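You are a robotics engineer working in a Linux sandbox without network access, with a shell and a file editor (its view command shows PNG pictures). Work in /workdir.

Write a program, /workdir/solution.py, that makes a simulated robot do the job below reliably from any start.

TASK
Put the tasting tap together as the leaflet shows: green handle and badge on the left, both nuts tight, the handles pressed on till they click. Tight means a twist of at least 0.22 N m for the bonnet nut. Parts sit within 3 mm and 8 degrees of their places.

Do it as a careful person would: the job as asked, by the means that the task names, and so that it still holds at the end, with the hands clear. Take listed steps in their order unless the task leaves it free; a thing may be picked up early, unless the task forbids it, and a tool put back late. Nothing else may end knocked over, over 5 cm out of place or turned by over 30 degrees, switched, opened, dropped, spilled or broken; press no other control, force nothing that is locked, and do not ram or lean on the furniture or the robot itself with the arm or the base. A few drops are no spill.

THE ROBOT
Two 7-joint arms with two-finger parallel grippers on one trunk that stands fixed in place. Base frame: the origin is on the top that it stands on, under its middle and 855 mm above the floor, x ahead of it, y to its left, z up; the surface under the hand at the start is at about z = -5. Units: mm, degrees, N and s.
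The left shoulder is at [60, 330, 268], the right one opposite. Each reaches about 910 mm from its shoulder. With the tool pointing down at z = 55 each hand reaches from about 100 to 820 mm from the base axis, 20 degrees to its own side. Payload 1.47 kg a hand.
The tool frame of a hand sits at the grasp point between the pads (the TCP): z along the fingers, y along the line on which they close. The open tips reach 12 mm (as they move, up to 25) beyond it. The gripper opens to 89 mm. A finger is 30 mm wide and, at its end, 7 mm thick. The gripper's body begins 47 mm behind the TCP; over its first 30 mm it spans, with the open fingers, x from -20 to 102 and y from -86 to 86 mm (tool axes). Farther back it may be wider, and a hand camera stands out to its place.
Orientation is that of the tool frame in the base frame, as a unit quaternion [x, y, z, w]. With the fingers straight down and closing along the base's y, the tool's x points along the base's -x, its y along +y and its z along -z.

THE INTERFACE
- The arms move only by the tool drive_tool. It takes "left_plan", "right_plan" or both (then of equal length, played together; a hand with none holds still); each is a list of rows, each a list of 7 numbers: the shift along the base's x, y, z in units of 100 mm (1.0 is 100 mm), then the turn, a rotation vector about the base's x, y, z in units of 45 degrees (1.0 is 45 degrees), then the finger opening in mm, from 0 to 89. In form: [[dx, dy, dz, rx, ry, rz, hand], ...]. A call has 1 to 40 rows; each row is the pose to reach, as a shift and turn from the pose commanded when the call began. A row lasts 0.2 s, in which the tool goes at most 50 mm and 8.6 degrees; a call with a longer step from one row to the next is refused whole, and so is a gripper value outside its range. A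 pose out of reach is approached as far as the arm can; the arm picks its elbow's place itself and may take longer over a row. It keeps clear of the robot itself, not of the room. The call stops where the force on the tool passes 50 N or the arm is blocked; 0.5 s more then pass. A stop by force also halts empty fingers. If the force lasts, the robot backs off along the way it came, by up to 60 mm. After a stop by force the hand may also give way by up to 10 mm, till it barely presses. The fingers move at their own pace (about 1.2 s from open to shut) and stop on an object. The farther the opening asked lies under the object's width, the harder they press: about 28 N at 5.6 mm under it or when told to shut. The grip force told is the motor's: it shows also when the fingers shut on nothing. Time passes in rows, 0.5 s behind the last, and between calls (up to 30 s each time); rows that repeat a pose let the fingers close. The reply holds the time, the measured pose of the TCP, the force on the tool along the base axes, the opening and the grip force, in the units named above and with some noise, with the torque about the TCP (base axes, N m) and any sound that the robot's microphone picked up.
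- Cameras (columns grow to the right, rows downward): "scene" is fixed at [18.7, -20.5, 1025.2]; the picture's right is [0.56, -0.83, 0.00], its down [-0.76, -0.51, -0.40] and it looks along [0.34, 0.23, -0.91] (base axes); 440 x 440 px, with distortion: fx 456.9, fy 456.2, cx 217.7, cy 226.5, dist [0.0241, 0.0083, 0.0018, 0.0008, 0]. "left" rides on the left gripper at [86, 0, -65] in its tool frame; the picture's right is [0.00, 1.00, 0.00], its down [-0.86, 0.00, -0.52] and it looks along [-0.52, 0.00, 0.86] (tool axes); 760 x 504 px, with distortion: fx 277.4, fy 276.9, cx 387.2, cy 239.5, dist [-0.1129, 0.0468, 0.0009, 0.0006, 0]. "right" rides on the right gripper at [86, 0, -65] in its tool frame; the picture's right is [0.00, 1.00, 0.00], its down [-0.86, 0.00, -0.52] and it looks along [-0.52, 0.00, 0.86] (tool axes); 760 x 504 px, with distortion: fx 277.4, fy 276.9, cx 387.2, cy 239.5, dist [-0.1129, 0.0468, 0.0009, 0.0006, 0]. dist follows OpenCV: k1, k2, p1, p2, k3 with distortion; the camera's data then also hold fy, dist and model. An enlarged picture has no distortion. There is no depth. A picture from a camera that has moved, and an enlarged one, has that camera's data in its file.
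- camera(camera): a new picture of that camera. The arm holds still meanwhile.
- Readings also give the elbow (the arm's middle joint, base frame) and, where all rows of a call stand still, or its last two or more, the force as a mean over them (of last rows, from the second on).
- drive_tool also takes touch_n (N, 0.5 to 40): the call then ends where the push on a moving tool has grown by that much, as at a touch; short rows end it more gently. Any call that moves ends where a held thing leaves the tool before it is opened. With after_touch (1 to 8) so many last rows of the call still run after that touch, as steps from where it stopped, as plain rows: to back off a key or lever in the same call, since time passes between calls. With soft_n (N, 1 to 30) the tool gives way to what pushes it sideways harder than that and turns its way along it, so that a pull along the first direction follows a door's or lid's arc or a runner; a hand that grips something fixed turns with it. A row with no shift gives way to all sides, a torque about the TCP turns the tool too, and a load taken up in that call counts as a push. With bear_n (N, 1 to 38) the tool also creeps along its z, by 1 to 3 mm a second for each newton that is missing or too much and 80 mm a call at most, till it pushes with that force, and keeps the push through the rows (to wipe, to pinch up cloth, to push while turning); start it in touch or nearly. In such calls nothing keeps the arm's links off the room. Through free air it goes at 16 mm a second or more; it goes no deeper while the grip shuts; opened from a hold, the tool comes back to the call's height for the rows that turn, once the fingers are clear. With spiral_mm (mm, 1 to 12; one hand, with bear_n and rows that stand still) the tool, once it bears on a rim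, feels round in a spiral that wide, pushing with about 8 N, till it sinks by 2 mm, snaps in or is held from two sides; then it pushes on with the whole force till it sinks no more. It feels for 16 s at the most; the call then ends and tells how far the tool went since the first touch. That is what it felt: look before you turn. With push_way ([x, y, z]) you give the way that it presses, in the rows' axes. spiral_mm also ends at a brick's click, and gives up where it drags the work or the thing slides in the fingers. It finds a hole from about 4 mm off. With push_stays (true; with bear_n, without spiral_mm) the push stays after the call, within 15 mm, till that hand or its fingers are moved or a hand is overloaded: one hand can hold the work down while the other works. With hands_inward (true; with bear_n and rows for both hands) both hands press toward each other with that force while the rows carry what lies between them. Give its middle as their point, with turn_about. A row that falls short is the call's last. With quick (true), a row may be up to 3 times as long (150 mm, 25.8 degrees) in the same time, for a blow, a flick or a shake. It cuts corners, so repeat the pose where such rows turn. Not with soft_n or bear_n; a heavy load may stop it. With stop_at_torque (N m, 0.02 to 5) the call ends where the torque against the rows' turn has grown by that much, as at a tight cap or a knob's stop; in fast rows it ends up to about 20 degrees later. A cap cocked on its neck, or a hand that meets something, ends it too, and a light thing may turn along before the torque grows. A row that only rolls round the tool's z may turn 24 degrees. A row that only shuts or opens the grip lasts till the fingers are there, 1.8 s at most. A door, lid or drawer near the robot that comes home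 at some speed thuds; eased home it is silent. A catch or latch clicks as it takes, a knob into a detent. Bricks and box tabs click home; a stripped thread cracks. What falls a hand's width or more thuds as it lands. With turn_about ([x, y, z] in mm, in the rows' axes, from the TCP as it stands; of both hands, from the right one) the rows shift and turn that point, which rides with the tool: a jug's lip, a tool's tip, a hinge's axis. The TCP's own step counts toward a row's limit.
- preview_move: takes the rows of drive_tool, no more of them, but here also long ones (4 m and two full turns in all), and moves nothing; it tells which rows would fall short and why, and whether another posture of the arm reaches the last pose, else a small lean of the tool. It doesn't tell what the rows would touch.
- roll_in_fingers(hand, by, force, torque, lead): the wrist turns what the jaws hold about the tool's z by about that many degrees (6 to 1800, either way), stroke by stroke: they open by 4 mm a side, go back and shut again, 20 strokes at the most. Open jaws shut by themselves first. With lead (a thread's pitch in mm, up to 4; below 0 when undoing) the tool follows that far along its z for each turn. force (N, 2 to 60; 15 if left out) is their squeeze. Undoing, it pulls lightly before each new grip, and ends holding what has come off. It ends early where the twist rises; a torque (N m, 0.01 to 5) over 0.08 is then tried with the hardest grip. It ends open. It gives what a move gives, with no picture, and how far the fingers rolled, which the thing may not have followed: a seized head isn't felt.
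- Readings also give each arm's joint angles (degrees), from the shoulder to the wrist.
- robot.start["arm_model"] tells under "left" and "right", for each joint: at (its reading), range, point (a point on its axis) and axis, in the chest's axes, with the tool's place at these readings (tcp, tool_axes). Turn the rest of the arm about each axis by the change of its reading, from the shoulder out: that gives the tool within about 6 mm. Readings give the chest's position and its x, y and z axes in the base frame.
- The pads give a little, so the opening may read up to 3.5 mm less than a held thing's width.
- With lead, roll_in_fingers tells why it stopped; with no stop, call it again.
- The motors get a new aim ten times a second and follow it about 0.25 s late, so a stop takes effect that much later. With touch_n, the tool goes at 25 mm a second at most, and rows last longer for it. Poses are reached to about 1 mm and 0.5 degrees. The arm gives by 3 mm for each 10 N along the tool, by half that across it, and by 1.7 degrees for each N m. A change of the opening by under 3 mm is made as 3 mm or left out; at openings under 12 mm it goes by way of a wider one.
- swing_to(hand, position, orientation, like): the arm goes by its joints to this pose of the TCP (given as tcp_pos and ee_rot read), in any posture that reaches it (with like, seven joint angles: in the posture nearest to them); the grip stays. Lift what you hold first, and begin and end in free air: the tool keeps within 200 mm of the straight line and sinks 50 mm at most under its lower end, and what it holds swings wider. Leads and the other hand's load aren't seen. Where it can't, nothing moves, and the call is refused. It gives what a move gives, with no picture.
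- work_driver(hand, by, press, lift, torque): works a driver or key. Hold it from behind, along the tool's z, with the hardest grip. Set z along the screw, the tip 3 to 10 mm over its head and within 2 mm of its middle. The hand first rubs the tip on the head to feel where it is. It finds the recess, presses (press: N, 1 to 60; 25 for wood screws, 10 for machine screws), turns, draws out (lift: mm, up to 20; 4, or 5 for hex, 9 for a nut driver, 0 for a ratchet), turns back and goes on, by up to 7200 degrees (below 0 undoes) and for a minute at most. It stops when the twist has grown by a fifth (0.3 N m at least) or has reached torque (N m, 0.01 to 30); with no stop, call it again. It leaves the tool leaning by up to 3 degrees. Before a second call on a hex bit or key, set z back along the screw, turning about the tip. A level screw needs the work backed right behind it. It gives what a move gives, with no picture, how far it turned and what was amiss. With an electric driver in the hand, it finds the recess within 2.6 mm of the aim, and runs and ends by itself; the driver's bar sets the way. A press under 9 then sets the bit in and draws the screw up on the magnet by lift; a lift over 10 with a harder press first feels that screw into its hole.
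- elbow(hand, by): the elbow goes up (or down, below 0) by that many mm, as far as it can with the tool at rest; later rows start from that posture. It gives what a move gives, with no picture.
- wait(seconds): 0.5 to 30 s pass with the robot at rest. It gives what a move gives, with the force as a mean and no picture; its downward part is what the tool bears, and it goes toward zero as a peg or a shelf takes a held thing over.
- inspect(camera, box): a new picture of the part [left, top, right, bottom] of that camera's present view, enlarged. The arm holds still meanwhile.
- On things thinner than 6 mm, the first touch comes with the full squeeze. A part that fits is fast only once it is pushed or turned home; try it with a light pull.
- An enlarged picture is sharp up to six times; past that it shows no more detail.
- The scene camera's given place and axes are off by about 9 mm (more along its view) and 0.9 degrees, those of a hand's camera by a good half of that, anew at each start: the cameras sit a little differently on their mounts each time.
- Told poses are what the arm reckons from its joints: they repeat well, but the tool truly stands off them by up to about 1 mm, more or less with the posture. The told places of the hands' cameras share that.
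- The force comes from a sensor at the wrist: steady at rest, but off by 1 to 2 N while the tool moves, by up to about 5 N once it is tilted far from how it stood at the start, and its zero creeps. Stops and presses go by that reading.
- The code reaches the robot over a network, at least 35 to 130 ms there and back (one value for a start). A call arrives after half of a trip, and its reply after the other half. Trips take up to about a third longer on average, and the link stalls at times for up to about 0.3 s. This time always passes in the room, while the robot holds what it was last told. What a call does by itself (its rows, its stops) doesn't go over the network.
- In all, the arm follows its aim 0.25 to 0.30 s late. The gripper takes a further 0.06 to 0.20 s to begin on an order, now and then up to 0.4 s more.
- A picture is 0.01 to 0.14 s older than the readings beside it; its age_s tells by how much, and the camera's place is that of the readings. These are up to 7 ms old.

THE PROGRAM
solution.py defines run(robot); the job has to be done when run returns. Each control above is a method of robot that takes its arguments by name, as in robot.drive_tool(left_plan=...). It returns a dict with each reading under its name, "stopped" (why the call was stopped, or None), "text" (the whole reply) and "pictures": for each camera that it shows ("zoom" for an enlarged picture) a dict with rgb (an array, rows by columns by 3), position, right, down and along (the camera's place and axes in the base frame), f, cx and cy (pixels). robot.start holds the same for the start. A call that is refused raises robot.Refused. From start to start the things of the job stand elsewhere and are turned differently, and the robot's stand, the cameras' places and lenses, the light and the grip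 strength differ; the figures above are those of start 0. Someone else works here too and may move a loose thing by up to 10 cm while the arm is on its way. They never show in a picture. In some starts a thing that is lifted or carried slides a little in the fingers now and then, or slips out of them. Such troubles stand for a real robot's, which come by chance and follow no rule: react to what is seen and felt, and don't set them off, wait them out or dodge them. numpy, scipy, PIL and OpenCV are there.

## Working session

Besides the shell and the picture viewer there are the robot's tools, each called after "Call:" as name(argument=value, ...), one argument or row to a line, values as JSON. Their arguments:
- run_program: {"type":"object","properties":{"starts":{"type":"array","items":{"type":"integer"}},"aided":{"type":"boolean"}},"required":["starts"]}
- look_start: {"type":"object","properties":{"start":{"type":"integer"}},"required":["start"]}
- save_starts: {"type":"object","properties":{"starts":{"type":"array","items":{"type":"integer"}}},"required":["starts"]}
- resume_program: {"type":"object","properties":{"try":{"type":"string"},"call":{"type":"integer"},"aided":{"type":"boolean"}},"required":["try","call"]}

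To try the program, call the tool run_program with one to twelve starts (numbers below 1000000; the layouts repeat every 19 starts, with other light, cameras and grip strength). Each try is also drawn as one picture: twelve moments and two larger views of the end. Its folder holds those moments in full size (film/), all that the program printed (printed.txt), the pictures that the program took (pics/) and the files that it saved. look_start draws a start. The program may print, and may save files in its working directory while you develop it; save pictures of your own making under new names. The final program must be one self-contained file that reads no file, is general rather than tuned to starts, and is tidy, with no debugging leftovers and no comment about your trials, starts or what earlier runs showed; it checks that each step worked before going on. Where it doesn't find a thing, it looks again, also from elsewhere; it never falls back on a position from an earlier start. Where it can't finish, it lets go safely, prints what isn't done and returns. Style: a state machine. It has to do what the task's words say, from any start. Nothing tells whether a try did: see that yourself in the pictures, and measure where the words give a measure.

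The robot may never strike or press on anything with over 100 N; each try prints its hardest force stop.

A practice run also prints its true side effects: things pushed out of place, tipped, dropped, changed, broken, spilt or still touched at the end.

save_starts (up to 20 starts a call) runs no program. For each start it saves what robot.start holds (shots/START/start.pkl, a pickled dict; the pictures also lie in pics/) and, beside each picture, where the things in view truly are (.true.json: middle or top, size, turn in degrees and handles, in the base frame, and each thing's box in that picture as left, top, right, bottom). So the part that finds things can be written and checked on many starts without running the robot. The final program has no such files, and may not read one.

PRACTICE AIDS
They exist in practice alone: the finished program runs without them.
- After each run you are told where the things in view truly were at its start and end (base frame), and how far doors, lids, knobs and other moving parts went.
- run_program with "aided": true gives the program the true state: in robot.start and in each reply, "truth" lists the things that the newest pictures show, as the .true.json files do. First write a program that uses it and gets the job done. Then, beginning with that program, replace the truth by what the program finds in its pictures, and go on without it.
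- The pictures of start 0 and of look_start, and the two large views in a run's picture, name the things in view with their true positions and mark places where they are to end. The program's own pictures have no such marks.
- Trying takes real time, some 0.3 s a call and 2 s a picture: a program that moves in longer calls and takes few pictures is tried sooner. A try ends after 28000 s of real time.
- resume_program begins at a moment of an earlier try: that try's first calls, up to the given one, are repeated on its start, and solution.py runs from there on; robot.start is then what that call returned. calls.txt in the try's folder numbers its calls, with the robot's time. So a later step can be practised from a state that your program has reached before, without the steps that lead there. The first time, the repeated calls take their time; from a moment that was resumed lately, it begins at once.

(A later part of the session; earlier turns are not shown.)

Call:
run_program(
  starts=[180,199,155,156,157,177,164,165,166,168,169,179],
  aided=false,
)

```text
start 180: the program ran to its end; ended at 1158 s after 574 calls; force stops 0; side effects: none; picture: runs/038_start180/film.png
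truly, at the start (base frame, mm): drip grid middle [451.0, 237.0, 22.0], turned -97.0 degrees; tap lever middle [358.0, 304.0, 45.0], turned -97.0 degrees; seal ring middle [274.0, 315.0, 22.0], turned -97.0 degrees; tap badge middle [390.0, -239.0, 39.0], turned -97.0 degrees; tap lever middle [347.0, 215.0, 45.0], turned -97.0 degrees; seal ring middle [263.0, 226.0, 22.0], turned -97.0 degrees; tap badge middle [400.0, -155.0, 39.0], turned -97.0 degrees; bonnet nut middle [207.0, -130.0, 17.0], turned -97.0 degrees; tap handle middle [326.0, -246.0, 19.0], turned 8.0 degrees; bonnet nut middle [197.0, -279.0, 17.0], turned -110.0 degrees; tap handle middle [313.0, -116.0, 19.0], turned 18.0 degrees; tap tower middle [333.0, 25.0, 109.0], turned -97.0 degrees; crown cap middle [399.0, -450.0, 271.0], turned -59.0 degrees; crown cap middle [301.0, -446.0, 271.0], turned -83.0 degrees; blue work board middle [328.0, 26.0, 16.0], turned -97.0 degrees; tap leaflet middle [609.0, 176.0, 131.0], turned -97.0 degrees
truly, at the end (base frame, mm): drip grid middle [277.0, 32.0, 34.0], turned -97.0 degrees; tap lever middle [310.0, 86.0, 205.0], turned -156.0 degrees; seal ring middle [311.0, 86.0, 202.0], turned -144.0 degrees; tap badge middle [396.0, 44.0, 229.0], turned -97.0 degrees; tap lever middle [295.0, -29.0, 205.0], turned -180.0 degrees; seal ring middle [295.0, -29.0, 202.0], turned -80.0 degrees; tap badge middle [389.0, -10.0, 229.0], turned -97.0 degrees; bonnet nut middle [310.0, 87.0, 199.0], turned -152.0 degrees; tap handle middle [310.0, 86.0, 266.0], turned -144.0 degrees; bonnet nut middle [296.0, -29.0, 199.0], turned -174.0 degrees; tap handle middle [295.0, -29.0, 266.0], turned -70.0 degrees; crown cap middle [301.0, -446.0, 271.0], turned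 -83.0 degrees; crown cap middle [399.0, -450.0, 271.0], turned -59.0 degrees; crown cap middle [312.0, -582.0, 271.0], turned -105.0 degrees; crown cap middle [407.0, -572.0, 271.0], turned -119.0 degrees; beer bottle middle [301.0, -446.0, 135.0], turned -83.0 degrees
truly, parts that move: ring pull turns from 0 (shut) to 85 (open) degrees: -0 at the start, -0 to -0 on the way, -0 at the end; right curtain slides from 0 (shut) to 806 (open) mm: 644.6 at the start, 644.6 to 644.6 on the way, 644.6 at the end
GRASP: the drip grid didn't come along
GRASP: the green handle didn't come along
The tap is assembled.

start 199: the program ran to its end; ended at 1065 s after 533 calls; force stops 0; side effects: none; picture: runs/038_start199/film.png
truly, at the start (base frame, mm): drip grid middle [451.0, 237.0, 17.0], turned -97.0 degrees; tap lever middle [358.0, 304.0, 39.0], turned -97.0 degrees; seal ring middle [274.0, 315.0, 17.0], turned -97.0 degrees; tap badge middle [390.0, -239.0, 34.0], turned -97.0 degrees; tap lever middle [347.0, 215.0, 39.0], turned -97.0 degrees; seal ring middle [263.0, 226.0, 17.0], turned -97.0 degrees; tap badge middle [400.0, -155.0, 34.0], turned -97.0 degrees; bonnet nut middle [207.0, -130.0, 12.0], turned -97.0 degrees; tap handle middle [326.0, -246.0, 13.0], turned 8.0 degrees; bonnet nut middle [197.0, -279.0, 12.0], turned -110.0 degrees; tap handle middle [313.0, -116.0, 13.0], turned 18.0 degrees; tap tower middle [333.0, 25.0, 104.0], turned -97.0 degrees; tap leaflet middle [609.0, 176.0, 125.0], turned -97.0 degrees; blue work board middle [328.0, 26.0, 10.0], turned -97.0 degrees; bean packet middle [210.0, 515.0, 53.0], turned -97.0 degrees; right curtain middle [222.0, 647.0, 352.0], slid to 644.6 (shut 0.0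, open 806.0)
truly, at the end (base frame, mm): drip grid middle [277.0, 32.0, 29.0], turned -97.0 degrees; tap lever middle [310.0, 86.0, 199.0], turned -157.0 degrees; seal ring middle [296.0, -29.0, 197.0], turned -87.0 degrees; tap badge middle [396.0, 44.0, 224.0], turned -97.0 degrees; tap lever middle [295.0, -29.0, 199.0], turned -172.0 degrees; seal ring middle [310.0, 87.0, 197.0], turned -87.0 degrees; tap badge middle [389.0, -10.0, 224.0], turned -97.0 degrees; bonnet nut middle [310.0, 87.0, 194.0], turned -132.0 degrees; tap handle middle [310.0, 86.0, 261.0], turned -160.0 degrees; bonnet nut middle [296.0, -28.0, 194.0], turned -170.0 degrees; tap handle middle [295.0, -29.0, 261.0], turned -70.0 degrees; crown cap middle [301.0, -446.0, 266.0], turned -83.0 degrees; crown cap middle [399.0, -450.0, 266.0], turned -59.0 degrees; beer bottle middle [301.0, -446.0, 130.0], turned -83.0 degrees; beer bottle middle [399.0, -450.0, 130.0], turned -59.0 degrees; tap leaflet middle [609.0, 176.0, 125.0], turned -97.0 degrees
truly, parts that move: right curtain slides from 0 (shut) to 806 (open) mm: 644.6 at the start, 644.6 to 644.6 on the way, 644.6 at the end; ring pull turns from 0 (shut) to 85 (open) degrees: -0 at the start, -0 to -0 on the way, -0 at the end
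The tap is assembled.

start 155: the program ran to its end; ended at 1437 s after 797 calls; force stops 0; side effects: none; picture: runs/038_start155/film.png
truly, at the start (base frame, mm): drip grid middle [402.0, 347.0, 15.0], turned -77.0 degrees; tap lever middle [292.0, 379.0, 37.0], turned -77.0 degrees; seal ring middle [210.0, 360.0, 15.0], turned -77.0 degrees; tap badge middle [508.0, -121.0, 32.0], turned -77.0 degrees; tap lever middle [312.0, 291.0, 37.0], turned -77.0 degrees; seal ring middle [229.0, 272.0, 15.0], turned -77.0 degrees; tap badge middle [490.0, -38.0, 32.0], turned -77.0 degrees; bonnet nut middle [299.0, -81.0, 10.0], turned -77.0 degrees; tap handle middle [414.0, -178.0, 11.0], turned -89.0 degrees; bonnet nut middle [344.0, -178.0, 10.0], turned 102.0 degrees; tap handle middle [392.0, -60.0, 42.0], turned -77.0 degrees; tap tower middle [364.0, 108.0, 102.0], turned -77.0 degrees; crown cap middle [590.0, -316.0, 264.0], turned -39.0 degrees; blue work board middle [359.0, 107.0, 8.0], turned -77.0 degrees; beer bottle middle [590.0, -316.0, 128.0], turned -39.0 degrees; beer bottle middle [496.0, -345.0, 128.0], turned -63.0 degrees
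truly, at the end (base frame, mm): drip grid middle [310.0, 95.0, 27.0], turned -77.0 degrees; tap lever middle [322.0, 158.0, 197.0], turned -137.0 degrees; seal ring middle [389.0, 142.0, 17.0], turned -101.0 degrees; tap badge middle [508.0, -121.0, 32.0], turned -77.0 degrees; tap lever middle [348.0, 44.0, 197.0], turned -75.0 degrees; seal ring middle [322.0, 158.0, 195.0], turned -65.0 degrees; tap badge middle [490.0, -38.0, 32.0], turned -77.0 degrees; bonnet nut middle [299.0, -81.0, 10.0], turned -77.0 degrees; tap handle middle [414.0, -178.0, 11.0], turned -89.0 degrees; bonnet nut middle [344.0, -178.0, 10.0], turned 102.0 degrees; tap handle middle [392.0, -60.0, 42.0], turned -77.0 degrees; crown cap middle [590.0, -316.0, 264.0], turned -39.0 degrees; beer bottle middle [496.0, -345.0, 128.0], turned -63.0 degrees; beer bottle middle [590.0, -316.0, 128.0], turned -39.0 degrees; tap tower middle [364.0, 108.0, 102.0], turned -77.0 degrees; tap leaflet middle [584.0, 345.0, 123.0], turned -78.0 degrees
truly, parts that move: right curtain slides from 0 (shut) to 806 (open) mm: 644.6 at the start, 644.6 to 644.6 on the way, 644.6 at the end; ring pull turns from 0 (shut) to 85 (open) degrees: -0 at the start, -0 to -0 on the way, -0 at the end
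CARRY: the left arm stopped on its way (stopped in row 3 (left hand): the held thing left the tool; the commanded pose is now the measured one)
CHECK: the right seal ring isn't on its seat
DRAG: the right seal ring is out of reach
DRAG: the right seal ring is out of reach
DRAG: the right seal ring is out of reach
DRAG: the right seal ring is out of reach
DRAG: the right seal ring is out of reach
DRAG: the right seal ring is out of reach
DRAG: the right seal ring is out of reach
DRAG: the right seal ring is out of reach
DRAG: the right seal ring is out of reach
DRAG: the right seal ring is out of reach
DRAG: the right seal ring is out of reach
Not done: right seal ring, left bonnet nut, right bonnet nut, green badge, white badge, green handle, white handle

start 156: the program ran to its end; ended at 837 s after 471 calls; force stops 0; side effects: none; picture: runs/038_start156/film.png
truly, at the start (base frame, mm): drip grid middle [471.0, 302.0, 17.0], turned -87.0 degrees; tap lever middle [368.0, 352.0, 39.0], turned -87.0 degrees; seal ring middle [283.0, 348.0, 17.0], turned -87.0 degrees; tap badge middle [495.0, -177.0, 34.0], turned -87.0 degrees; tap lever middle [372.0, 262.0, 39.0], turned -87.0 degrees; seal ring middle [288.0, 258.0, 17.0], turned -87.0 degrees; tap badge middle [491.0, -92.0, 34.0], turned -87.0 degrees; bonnet nut middle [296.0, -102.0, 12.0], turned -87.0 degrees; tap handle middle [396.0, -182.0, 44.0], turned -87.0 degrees; bonnet nut middle [365.0, -274.0, 10.0], turned -164.0 degrees; tap handle middle [391.0, -97.0, 44.0], turned -87.0 degrees; crown cap middle [445.0, -396.0, 266.0], turned -73.0 degrees; tap tower middle [392.0, 73.0, 104.0], turned -87.0 degrees; crown cap middle [542.0, -383.0, 266.0], turned -49.0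 degrees; beer bottle middle [445.0, -396.0, 130.0], turned -73.0 degrees; blue work board middle [387.0, 73.0, 10.0], turned -87.0 degrees
truly, at the end (base frame, mm): drip grid middle [337.0, 70.0, 29.0], turned -87.0 degrees; tap lever middle [359.0, 129.0, 199.0], turned -148.0 degrees; seal ring middle [366.0, 14.0, 197.0], turned -70.0 degrees; tap badge middle [451.0, 103.0, 224.0], turned -88.0 degrees; tap lever middle [365.0, 14.0, 199.0], turned -148.0 degrees; seal ring middle [359.0, 129.0, 197.0], turned -70.0 degrees; tap badge middle [454.0, 49.0, 224.0], turned -87.0 degrees; bonnet nut middle [365.0, 14.0, 194.0], turned -116.0 degrees; tap handle middle [359.0, 129.0, 261.0], turned -102.0 degrees; bonnet nut middle [359.0, 130.0, 194.0], turned -62.0 degrees; tap handle middle [366.0, 14.0, 261.0], turned -87.0 degrees; crown cap middle [445.0, -396.0, 266.0], turned -73.0 degrees; crown cap middle [542.0, -383.0, 266.0], turned -49.0 degrees; crown cap middle [480.0, -528.0, 266.0], turned -95.0 degrees; crown cap middle [572.0, -502.0, 266.0], turned -109.0 degrees; crown cap middle [651.0, -448.0, 266.0], turned -75.0 degrees
truly, parts that move: right curtain slides from 0 (shut) to 806 (open) mm: 644.6 at the start, 644.6 to 644.6 on the way, 644.6 at the end; ring pull turns from 0 (shut) to 85 (open) degrees: -0 at the start, -0 to -0 on the way, -0 at the end
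The tap is assembled.

start 157: the program ran to its end; ended at 940 s after 475 calls; force stops 0; side effects: none; picture: runs/038_start157/film.png
truly, at the start (base frame, mm): drip grid middle [424.0, 312.0, 15.0], turned -82.0 degrees; tap lever middle [317.0, 352.0, 38.0], turned -82.0 degrees; seal ring middle [233.0, 340.0, 15.0], turned -82.0 degrees; tap badge middle [493.0, -163.0, 32.0], turned -82.0 degrees; tap lever middle [330.0, 263.0, 38.0], turned -82.0 degrees; seal ring middle [246.0, 251.0, 15.0], turned -82.0 degrees; tap badge middle [481.0, -78.0, 32.0], turned -82.0 degrees; bonnet nut middle [291.0, -81.0, 10.0], turned 28.0 degrees; tap handle middle [382.0, -161.0, 12.0], turned 15.0 degrees; bonnet nut middle [334.0, -217.0, 10.0], turned -98.0 degrees; tap handle middle [382.0, -93.0, 42.0], turned -82.0 degrees; crown cap middle [464.0, -385.0, 264.0], turned -68.0 degrees; tap tower middle [367.0, 77.0, 102.0], turned -82.0 degrees; tap leaflet middle [610.0, 265.0, 124.0], turned -85.0 degrees; crown cap middle [559.0, -363.0, 264.0], turned -44.0 degrees; blue work board middle [362.0, 76.0, 9.0], turned -82.0 degrees
truly, at the end (base frame, mm): drip grid middle [313.0, 69.0, 27.0], turned -82.0 degrees; seal ring middle [347.0, 15.0, 195.0], turned 162.0 degrees; tap badge middle [423.0, 112.0, 222.0], turned -82.0 degrees; tap lever middle [346.0, 15.0, 198.0], turned -157.0 degrees; seal ring middle [329.0, 130.0, 195.0], turned -54.0 degrees; tap badge middle [430.0, 58.0, 222.0], turned -82.0 degrees; bonnet nut middle [329.0, 130.0, 192.0], turned -6.0 degrees; tap handle middle [329.0, 130.0, 259.0], turned -86.0 degrees; bonnet nut middle [346.0, 15.0, 192.0], turned -30.0 degrees; tap handle middle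 [346.0, 15.0, 259.0], turned -82.0 degrees; beer bottle middle [464.0, -385.0, 129.0], turned -68.0 degrees; beer bottle middle [559.0, -363.0, 129.0], turned -44.0 degrees; tap tower middle [367.0, 77.0, 102.0], turned -82.0 degrees; right curtain middle [94.0, 647.0, 350.0], slid to 644.6 (shut 0.0, open 806.0); tap leaflet middle [610.0, 265.0, 124.0], turned -85.0 degrees; wheat beer can middle [361.0, -452.0, 75.0], turned -94.0 degrees
truly, parts that move: ring pull turns from 0 (shut) to 85 (open) degrees: -0 at the start, -0 to -0 on the way, -0 at the end; right curtain slides from 0 (shut) to 806 (open) mm: 644.6 at the start, 644.6 to 644.6 on the way, 644.6 at the end
The tap is assembled.

start 177: the program ran to its end; ended at 875 s after 468 calls; force stops 0; side effects: none; picture: runs/038_start177/film.png
truly, at the start (base frame, mm): drip grid middle [425.0, 315.0, 16.0], turned -81.0 degrees; tap lever middle [317.0, 353.0, 38.0], turned -81.0 degrees; seal ring middle [233.0, 340.0, 16.0], turned -81.0 degrees; tap badge middle [501.0, -159.0, 33.0], turned -81.0 degrees; tap lever middle [331.0, 264.0, 38.0], turned -81.0 degrees; seal ring middle [247.0, 251.0, 16.0], turned -81.0 degrees; tap badge middle [487.0, -75.0, 33.0], turned -81.0 degrees; bonnet nut middle [326.0, -108.0, 11.0], turned -168.0 degrees; tap handle middle [402.0, -175.0, 43.0], turned -81.0 degrees; bonnet nut middle [361.0, -262.0, 11.0], turned 126.0 degrees; tap handle middle [389.0, -91.0, 43.0], turned -81.0 degrees; crown cap middle [570.0, -359.0, 265.0], turned -43.0 degrees; crown cap middle [475.0, -382.0, 265.0], turned -67.0 degrees; tap tower middle [371.0, 78.0, 103.0], turned -81.0 degrees; crown cap middle [685.0, -411.0, 265.0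], turned -69.0 degrees; beer bottle middle [570.0, -359.0, 129.0], turned -43.0 degrees
truly, at the end (base frame, mm): drip grid middle [318.0, 69.0, 28.0], turned -81.0 degrees; tap lever middle [332.0, 131.0, 198.0], turned -140.0 degrees; seal ring middle [351.0, 16.0, 196.0], turned 161.0 degrees; tap badge middle [427.0, 114.0, 223.0], turned -81.0 degrees; tap lever middle [351.0, 16.0, 198.0], turned -156.0 degrees; seal ring middle [333.0, 131.0, 196.0], turned -53.0 degrees; tap badge middle [435.0, 61.0, 223.0], turned -81.0 degrees; bonnet nut middle [333.0, 131.0, 193.0], turned -173.0 degrees; tap handle middle [332.0, 131.0, 260.0], turned -96.0 degrees; bonnet nut middle [351.0, 16.0, 193.0], turned 179.0 degrees; tap handle middle [351.0, 16.0, 260.0], turned -81.0 degrees; crown cap middle [475.0, -382.0, 265.0], turned -67.0 degrees; crown cap middle [570.0, -359.0, 265.0], turned -43.0 degrees; crown cap middle [524.0, -510.0, 265.0], turned -89.0 degrees; crown cap middle [612.0, -474.0, 265.0], turned -103.0 degrees; ring pull middle [372.0, -451.0, 155.0], turned to -0.0 degrees (shut 0.0, open 85.0)
truly, parts that move: ring pull turns from 0 (shut) to 85 (open) degrees: -0 at the start, -0 to -0 on the way, -0 at the end; right curtain slides from 0 (shut) to 806 (open) mm: 644.6 at the start, 644.6 to 644.6 on the way, 644.6 at the end
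The tap is assembled.

start 164: the program ran to its end; ended at 877 s after 475 calls; force stops 0; side effects: none; picture: runs/038_start164/film.png
truly, at the start (base frame, mm): drip grid middle [456.0, 252.0, 18.0], turned -97.0 degrees; tap lever middle [364.0, 319.0, 41.0], turned -97.0 degrees; seal ring middle [279.0, 330.0, 18.0], turned -97.0 degrees; tap badge middle [397.0, -224.0, 36.0], turned -97.0 degrees; tap lever middle [353.0, 230.0, 41.0], turned -97.0 degrees; seal ring middle [268.0, 240.0, 18.0], turned -97.0 degrees; tap badge middle [408.0, -140.0, 36.0], turned -97.0 degrees; bonnet nut middle [214.0, -116.0, 13.0], turned -97.0 degrees; tap handle middle [298.0, -212.0, 45.0], turned -97.0 degrees; bonnet nut middle [263.0, -304.0, 10.0], turned 61.0 degrees; tap handle middle [308.0, -127.0, 45.0], turned -97.0 degrees; tap tower middle [339.0, 40.0, 105.0], turned -97.0 degrees; tap leaflet middle [627.0, 188.0, 127.0], turned -99.0 degrees; crown cap middle [408.0, -435.0, 268.0], turned -59.0 degrees; crown cap middle [310.0, -431.0, 268.0], turned -83.0 degrees; blue work board middle [334.0, 41.0, 12.0], turned -97.0 degrees
truly, at the end (base frame, mm): drip grid middle [284.0, 47.0, 30.0], turned -97.0 degrees; tap lever middle [316.0, 101.0, 201.0], turned -141.0 degrees; seal ring middle [316.0, 101.0, 198.0], turned -101.0 degrees; tap badge middle [402.0, 59.0, 226.0], turned -97.0 degrees; tap lever middle [302.0, -14.0, 201.0], turned -172.0 degrees; seal ring middle [303.0, -14.0, 198.0], turned -76.0 degrees; tap badge middle [396.0, 6.0, 226.0], turned -97.0 degrees; bonnet nut middle [317.0, 101.0, 195.0], turned -41.0 degrees; tap handle middle [316.0, 101.0, 262.0], turned -112.0 degrees; bonnet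 nut middle [302.0, -14.0, 195.0], turned -33.0 degrees; tap handle middle [302.0, -14.0, 262.0], turned -67.0 degrees; beer bottle middle [310.0, -431.0, 132.0], turned -83.0 degrees; beer bottle middle [408.0, -435.0, 132.0], turned -59.0 degrees; tap tower middle [339.0, 40.0, 105.0], turned -97.0 degrees; tap leaflet middle [627.0, 188.0, 127.0], turned -99.0 degrees; right curtain middle [226.0, 662.0, 353.0], slid to 644.6 (shut 0.0, open 806.0)
truly, parts that move: right curtain slides from 0 (shut) to 806 (open) mm: 644.6 at the start, 644.6 to 644.6 on the way, 644.6 at the end; ring pull turns from 0 (shut) to 85 (open) degrees: -0 at the start, -0 to -0 on the way, -0 at the end
The tap is assembled.

start 165: the program ran to its end; ended at 906 s after 483 calls; force stops 0; side effects: none; picture: runs/038_start165/film.png
truly, at the start (base frame, mm): drip grid middle [517.0, 141.0, 19.0], turned -105.0 degrees; tap lever middle [435.0, 220.0, 42.0], turned -105.0 degrees; seal ring middle [352.0, 242.0, 19.0], turned -105.0 degrees; tap badge middle [394.0, -323.0, 36.0], turned -105.0 degrees; tap lever middle [411.0, 133.0, 42.0], turned -105.0 degrees; seal ring middle [329.0, 155.0, 19.0], turned -105.0 degrees; tap badge middle [415.0, -240.0, 36.0], turned -105.0 degrees; bonnet nut middle [227.0, -190.0, 14.0], turned -105.0 degrees; tap handle middle [297.0, -297.0, 46.0], turned -105.0 degrees; bonnet nut middle [227.0, -276.0, 14.0], turned -128.0 degrees; tap handle middle [319.0, -215.0, 46.0], turned -105.0 degrees; tap tower middle [372.0, -53.0, 106.0], turned -105.0 degrees; blue work board middle [367.0, -52.0, 13.0], turned -105.0 degrees; crown cap middle [375.0, -533.0, 268.0], turned -67.0 degrees; beer bottle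 middle [278.0, -515.0, 132.0], turned -91.0 degrees
truly, at the end (base frame, mm): drip grid middle [319.0, -39.0, 31.0], turned -105.0 degrees; tap lever middle [358.0, 10.0, 202.0], turned -165.0 degrees; seal ring middle [358.0, 10.0, 199.0], turned -156.0 degrees; tap badge middle [437.0, -43.0, 226.0], turned -105.0 degrees; tap lever middle [328.0, -101.0, 202.0], turned -105.0 degrees; seal ring middle [329.0, -101.0, 199.0], turned -89.0 degrees; tap badge middle [423.0, -95.0, 226.0], turned -105.0 degrees; bonnet nut middle [358.0, 11.0, 196.0], turned -155.0 degrees; tap handle middle [358.0, 10.0, 263.0], turned -120.0 degrees; bonnet nut middle [328.0, -101.0, 196.0], turned -146.0 degrees; tap handle middle [328.0, -101.0, 263.0], turned -90.0 degrees; crown cap middle [278.0, -515.0, 268.0], turned -91.0 degrees; crown cap middle [375.0, -533.0, 268.0], turned -67.0 degrees; crown cap middle [271.0, -653.0, 268.0], turned -113.0 degrees; crown cap middle [366.0, -655.0, 268.0], turned -127.0 degrees; beer bottle middle [278.0, -515.0, 132.0], turned -91.0 degrees
truly, parts that move: right curtain slides from 0 (shut) to 806 (open) mm: 644.6 at the start, 644.6 to 644.6 on the way, 644.6 at the end; ring pull turns from 0 (shut) to 85 (open) degrees: -0 at the start, -0 to -0 on the way, -0 at the end
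INSERT: the white badge doesn't go in
The tap is assembled.

start 166: the program ran to its end; ended at 884 s after 469 calls; force stops 0; side effects: none; picture: runs/038_start166/film.png
truly, at the start (base frame, mm): drip grid middle [487.0, 173.0, 22.0], turned -102.0 degrees; tap lever middle [400.0, 247.0, 44.0], turned -102.0 degrees; seal ring middle [317.0, 265.0, 22.0], turned -102.0 degrees; tap badge middle [390.0, -297.0, 39.0], turned -102.0 degrees; tap lever middle [382.0, 159.0, 44.0], turned -102.0 degrees; seal ring middle [298.0, 176.0, 22.0], turned -102.0 degrees; tap badge middle [407.0, -214.0, 39.0], turned -102.0 degrees; bonnet nut middle [247.0, -187.0, 17.0], turned 138.0 degrees; tap handle middle [292.0, -277.0, 49.0], turned -102.0 degrees; bonnet nut middle [224.0, -297.0, 17.0], turned -102.0 degrees; tap handle middle [309.0, -193.0, 49.0], turned -102.0 degrees; tap tower middle [353.0, -29.0, 109.0], turned -102.0 degrees; blue work board middle [348.0, -28.0, 15.0], turned -102.0 degrees; tap leaflet middle [653.0, 96.0, 131.0], turned -100.0 degrees; beer bottle middle [383.0, -508.0, 135.0], turned -64.0 degrees; beer bottle middle [286.0, -496.0, 135.0], turned -88.0 degrees
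truly, at the end (base frame, mm): drip grid middle [299.0, -18.0, 34.0], turned -101.0 degrees; tap lever middle [335.0, 34.0, 204.0], turned -161.0 degrees; seal ring middle [336.0, 34.0, 202.0], turned -174.0 degrees; tap badge middle [417.0, -15.0, 229.0], turned -102.0 degrees; tap lever middle [312.0, -80.0, 204.0], turned -163.0 degrees; seal ring middle [313.0, -80.0, 202.0], turned -90.0 degrees; tap badge middle [406.0, -68.0, 229.0], turned -102.0 degrees; bonnet nut middle [336.0, 34.0, 199.0], turned -169.0 degrees; tap handle middle [335.0, 34.0, 266.0], turned -117.0 degrees; bonnet nut middle [312.0, -80.0, 199.0], turned -151.0 degrees; tap handle middle [312.0, -80.0, 266.0], turned -87.0 degrees; beer bottle middle [286.0, -496.0, 135.0], turned -88.0 degrees; beer bottle middle [383.0, -508.0, 135.0], turned -64.0 degrees; tap tower middle [353.0, -29.0, 109.0], turned -102.0 degrees; tap leaflet middle [653.0, 96.0, 131.0], turned -100.0 degrees; right curtain middle [290.0, 600.0, 357.0], slid to 644.6 (shut 0.0, open 806.0)
truly, parts that move: right curtain slides from 0 (shut) to 806 (open) mm: 644.6 at the start, 644.6 to 644.6 on the way, 644.6 at the end; ring pull turns from 0 (shut) to 85 (open) degrees: -0 at the start, -0 to -0 on the way, -0 at the end
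The tap is assembled.

start 168: the program ran to its end; ended at 883 s after 472 calls; force stops 0; side effects: none; picture: runs/038_start168/film.png
truly, at the start (base frame, mm): drip grid middle [434.0, 287.0, 17.0], turned -92.0 degrees; tap lever middle [336.0, 345.0, 40.0], turned -92.0 degrees; seal ring middle [251.0, 348.0, 17.0], turned -92.0 degrees; tap badge middle [417.0, -193.0, 34.0], turned -92.0 degrees; tap lever middle [332.0, 255.0, 40.0], turned -92.0 degrees; seal ring middle [248.0, 258.0, 17.0], turned -92.0 degrees; tap badge middle [420.0, -108.0, 34.0], turned -92.0 degrees; bonnet nut middle [209.0, -92.0, 12.0], turned 175.0 degrees; tap handle middle [317.0, -190.0, 44.0], turned -92.0 degrees; bonnet nut middle [222.0, -186.0, 12.0], turned -92.0 degrees; tap handle middle [320.0, -105.0, 44.0], turned -92.0 degrees; tap tower middle [336.0, 65.0, 104.0], turned -92.0 degrees; crown cap middle [446.0, -402.0, 266.0], turned -54.0 degrees; tap leaflet middle [610.0, 215.0, 126.0], turned -94.0 degrees; blue work board middle [331.0, 65.0, 11.0], turned -92.0 degrees; beer bottle middle [446.0, -402.0, 131.0], turned -54.0 degrees
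truly, at the end (base frame, mm): drip grid middle [280.0, 66.0, 29.0], turned -92.0 degrees; seal ring middle [305.0, 7.0, 197.0], turned -77.0 degrees; tap badge middle [396.0, 89.0, 224.0], turned -92.0 degrees; tap lever middle [304.0, 7.0, 200.0], turned -167.0 degrees; tap badge middle [395.0, 35.0, 224.0], turned -92.0 degrees; bonnet nut middle [307.0, 123.0, 194.0], turned -160.0 degrees; tap handle middle [307.0, 123.0, 261.0], turned -107.0 degrees; bonnet nut middle [304.0, 7.0, 194.0], turned -98.0 degrees; tap handle middle [304.0, 7.0, 261.0], turned -92.0 degrees; beer bottle middle [348.0, -407.0, 131.0], turned -78.0 degrees; beer bottle middle [446.0, -402.0, 131.0], turned -54.0 degrees; tap tower middle [336.0, 64.0, 104.0], turned -92.0 degrees; right curtain middle [168.0, 674.0, 352.0], slid to 644.6 (shut 0.0, open 806.0); tap leaflet middle [610.0, 215.0, 126.0], turned -94.0 degrees; wheat beer can middle [236.0, -455.0, 77.0], turned -104.0 degrees
truly, parts that move: ring pull turns from 0 (shut) to 85 (open) degrees: -0 at the start, -0 to -0 on the way, -0 at the end; right curtain slides from 0 (shut) to 806 (open) mm: 644.6 at the start, 644.6 to 644.6 on the way, 644.6 at the end
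The tap is assembled.

start 169: the program ran to its end; ended at 902 s after 473 calls; force stops 0; side effects: none; picture: runs/038_start169/film.png
truly, at the start (base frame, mm): drip grid middle [441.0, 311.0, 21.0], turned -85.0 degrees; tap lever middle [336.0, 356.0, 44.0], turned -85.0 degrees; seal ring middle [252.0, 348.0, 21.0], turned -85.0 degrees; tap badge middle [486.0, -167.0, 39.0], turned -85.0 degrees; tap lever middle [345.0, 267.0, 44.0], turned -85.0 degrees; seal ring middle [260.0, 259.0, 21.0], turned -85.0 degrees; tap badge middle [478.0, -83.0, 39.0], turned -85.0 degrees; bonnet nut middle [283.0, -101.0, 16.0], turned -85.0 degrees; tap handle middle [381.0, -195.0, 18.0], turned -18.0 degrees; bonnet nut middle [298.0, -261.0, 16.0], turned 5.0 degrees; tap handle middle [378.0, -92.0, 48.0], turned -85.0 degrees; tap leaflet middle [631.0, 210.0, 130.0], turned -85.0 degrees; crown cap middle [444.0, -388.0, 271.0], turned -71.0 degrees; tap tower middle [372.0, 78.0, 108.0], turned -85.0 degrees; crown cap middle [541.0, -371.0, 271.0], turned -47.0 degrees; blue work board middle [367.0, 78.0, 15.0], turned -85.0 degrees
truly, at the end (base frame, mm): drip grid middle [318.0, 73.0, 33.0], turned -85.0 degrees; tap lever middle [337.0, 133.0, 204.0], turned -144.0 degrees; seal ring middle [348.0, 18.0, 201.0], turned 156.0 degrees; tap badge middle [430.0, 111.0, 229.0], turned -84.0 degrees; tap lever middle [348.0, 18.0, 204.0], turned -145.0 degrees; seal ring middle [338.0, 134.0, 201.0], turned -56.0 degrees; tap badge middle [435.0, 57.0, 229.0], turned -85.0 degrees; bonnet nut middle [337.0, 133.0, 198.0], turned -120.0 degrees; tap handle middle [337.0, 133.0, 265.0], turned -81.0 degrees; bonnet nut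 middle [348.0, 18.0, 198.0], turned 73.0 degrees; tap handle middle [348.0, 18.0, 265.0], turned -85.0 degrees; crown cap middle [444.0, -388.0, 271.0], turned -71.0 degrees; ring pull middle [337.0, -449.0, 161.0], turned to -0.0 degrees (shut 0.0, open 85.0); beer bottle middle [444.0, -388.0, 135.0], turned -71.0 degrees; beer bottle middle [541.0, -371.0, 135.0], turned -47.0 degrees; tap tower middle [372.0, 78.0, 108.0], turned -85.0 degrees
truly, parts that move: ring pull turns from 0 (shut) to 85 (open) degrees: -0 at the start, -0 to -0 on the way, -0 at the end; right curtain slides from 0 (shut) to 806 (open) mm: 644.6 at the start, 644.6 to 644.6 on the way, 644.6 at the end
The tap is assembled.

start 179: the program ran to its end; ended at 1057 s after 545 calls; force stops 0; side effects: none; picture: runs/038_start179/film.png
truly, at the start (base frame, mm): drip grid middle [514.0, 245.0, 19.0], turned -96.0 degrees; tap lever middle [419.0, 309.0, 41.0], turned -96.0 degrees; seal ring middle [335.0, 318.0, 19.0], turned -96.0 degrees; tap badge middle [467.0, -233.0, 36.0], turned -96.0 degrees; tap lever middle [411.0, 220.0, 41.0], turned -96.0 degrees; seal ring middle [326.0, 228.0, 19.0], turned -96.0 degrees; tap badge middle [475.0, -148.0, 36.0], turned -96.0 degrees; bonnet nut middle [299.0, -125.0, 14.0], turned 69.0 degrees; tap handle middle [392.0, -244.0, 15.0], turned 89.0 degrees; bonnet nut middle [296.0, -237.0, 14.0], turned -18.0 degrees; tap handle middle [408.0, -141.0, 15.0], turned 111.0 degrees; crown cap middle [384.0, -442.0, 268.0], turned -82.0 degrees; tap tower middle [402.0, 30.0, 106.0], turned -96.0 degrees; crown cap middle [482.0, -443.0, 268.0], turned -58.0 degrees; tap leaflet middle [681.0, 165.0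, 127.0], turned -98.0 degrees; blue work board middle [397.0, 30.0, 12.0], turned -96.0 degrees
truly, at the end (base frame, mm): drip grid middle [347.0, 35.0, 31.0], turned -96.0 degrees; seal ring middle [367.0, -25.0, 198.0], turned 167.0 degrees; tap badge middle [464.0, 50.0, 226.0], turned -96.0 degrees; tap lever middle [366.0, -25.0, 201.0], turned -110.0 degrees; tap badge middle [459.0, -4.0, 226.0], turned -96.0 degrees; bonnet nut middle [378.0, 90.0, 195.0], turned 37.0 degrees; tap handle middle [377.0, 90.0, 263.0], turned 150.0 degrees; bonnet nut middle [366.0, -25.0, 195.0], turned -51.0 degrees; tap handle middle [366.0, -25.0, 263.0], turned -83.0 degrees; crown cap middle [384.0, -442.0, 268.0], turned -82.0 degrees; crown cap middle [482.0, -443.0, 268.0], turned -58.0 degrees; crown cap middle [399.0, -578.0, 268.0], turned -104.0 degrees; crown cap middle [493.0, -565.0, 268.0], turned -118.0 degrees; crown cap middle [580.0, -524.0, 268.0], turned -84.0 degrees; ring pull middle [268.0, -482.0, 158.0], turned to -0.0 degrees (shut 0.0, open 85.0); beer bottle middle [384.0, -442.0, 132.0], turned -82.0 degrees
truly, parts that move: ring pull turns from 0 (shut) to 85 (open) degrees: -0 at the start, -0 to -0 on the way, -0 at the end; right curtain slides from 0 (shut) to 806 (open) mm: 644.6 at the start, 644.6 to 644.6 on the way, 644.6 at the end
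CARRY: the left arm stopped on its way (stopped in row 7 (left hand): the held thing left the tool; the commanded pose is now the measured one)
CHECK: the drip grid isn't on its seat
The tap is assembled.
```

```bash
cd /workdir && cmp solution.py dev/solution_038.py && echo same && wc -l solution.py && python -m py_compile solution.py && echo compiles; grep -n -i -E "open\(|pickle|imwrite|\.save\(|truth|start [0-9]|trial|debug|TODO" solution.py | head; ls runs | tail -14; for d in runs/038_*; do echo "== $d"; tail -n 8 $d/printed.txt; done
```

```text
same
1853 solution.py
compiles
1367:        self.todo, self.done, self.loose = leaflet(), [], []
1394:        return self.todo[0]
1415:        seated = self.done + (self.todo[:1] if self.offered and not self.holding else [])
1592:        wanted, shapes = self.step.shape, [step.shape for step in self.todo]
1765:        self.done.append(self.todo.pop(0))
1767:        return State.FIND if self.todo else State.FINISH
1848:        print("Not done: " + ", ".join(step.name for step in self.todo) if self.todo else "The tap is assembled.")
037_start170
037_start197
038_start155
038_start156
038_start157
038_start164
038_start165
038_start166
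038_start168
038_start169
038_start177
038_start179
038_start180
038_start199
== runs/038_start155
DRAG: the right seal ring is out of reach
DRAG: the right seal ring is out of reach
DRAG: the right seal ring is out of reach
DRAG: the right seal ring is out of reach
DRAG: the right seal ring is out of reach
DRAG: the right seal ring is out of reach
DRAG: the right seal ring is out of reach
Not done: right seal ring, left bonnet nut, right bonnet nut, green badge, white badge, green handle, white handle
== runs/038_start156
The tap is assembled.
== runs/038_start157
The tap is assembled.
== runs/038_start164
The tap is assembled.
== runs/038_start165
INSERT: the white badge doesn't go in
The tap is assembled.
== runs/038_start166
The tap is assembled.
== runs/038_start168
The tap is assembled.
== runs/038_start169
The tap is assembled.
== runs/038_start177
The tap is assembled.
== runs/038_start179
CARRY: the left arm stopped on its way (stopped in row 7 (left hand): the held thing left the tool; the commanded pose is now the measured one)
CHECK: the drip grid isn't on its seat
The tap is assembled.
== runs/038_start180
GRASP: the drip grid didn't come along
GRASP: the green handle didn't come along
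The tap is assembled.
== runs/038_start199
The tap is assembled.
```

View /workdir/runs/038_start179/film.png

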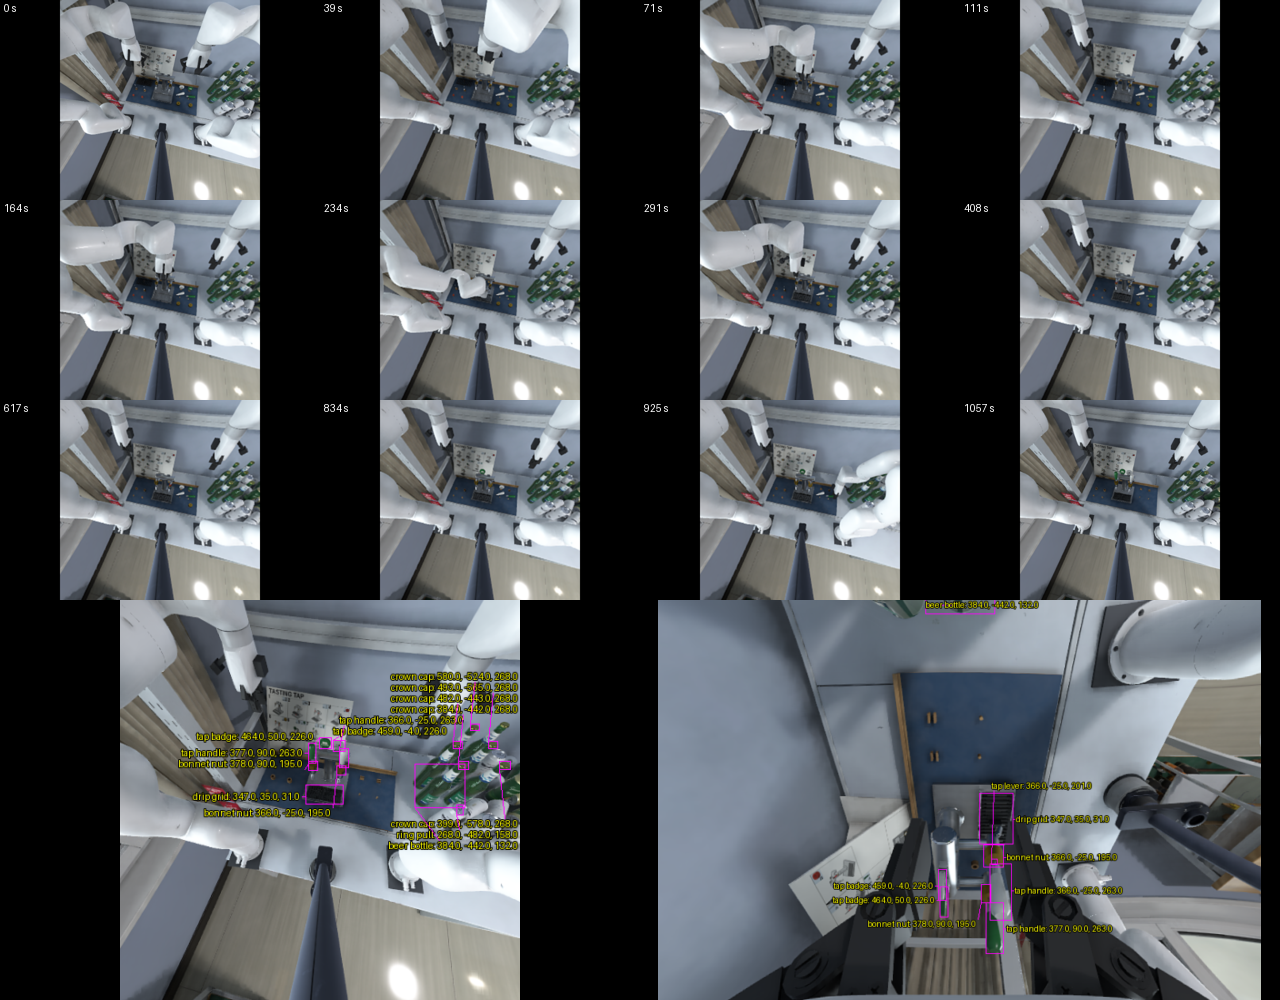

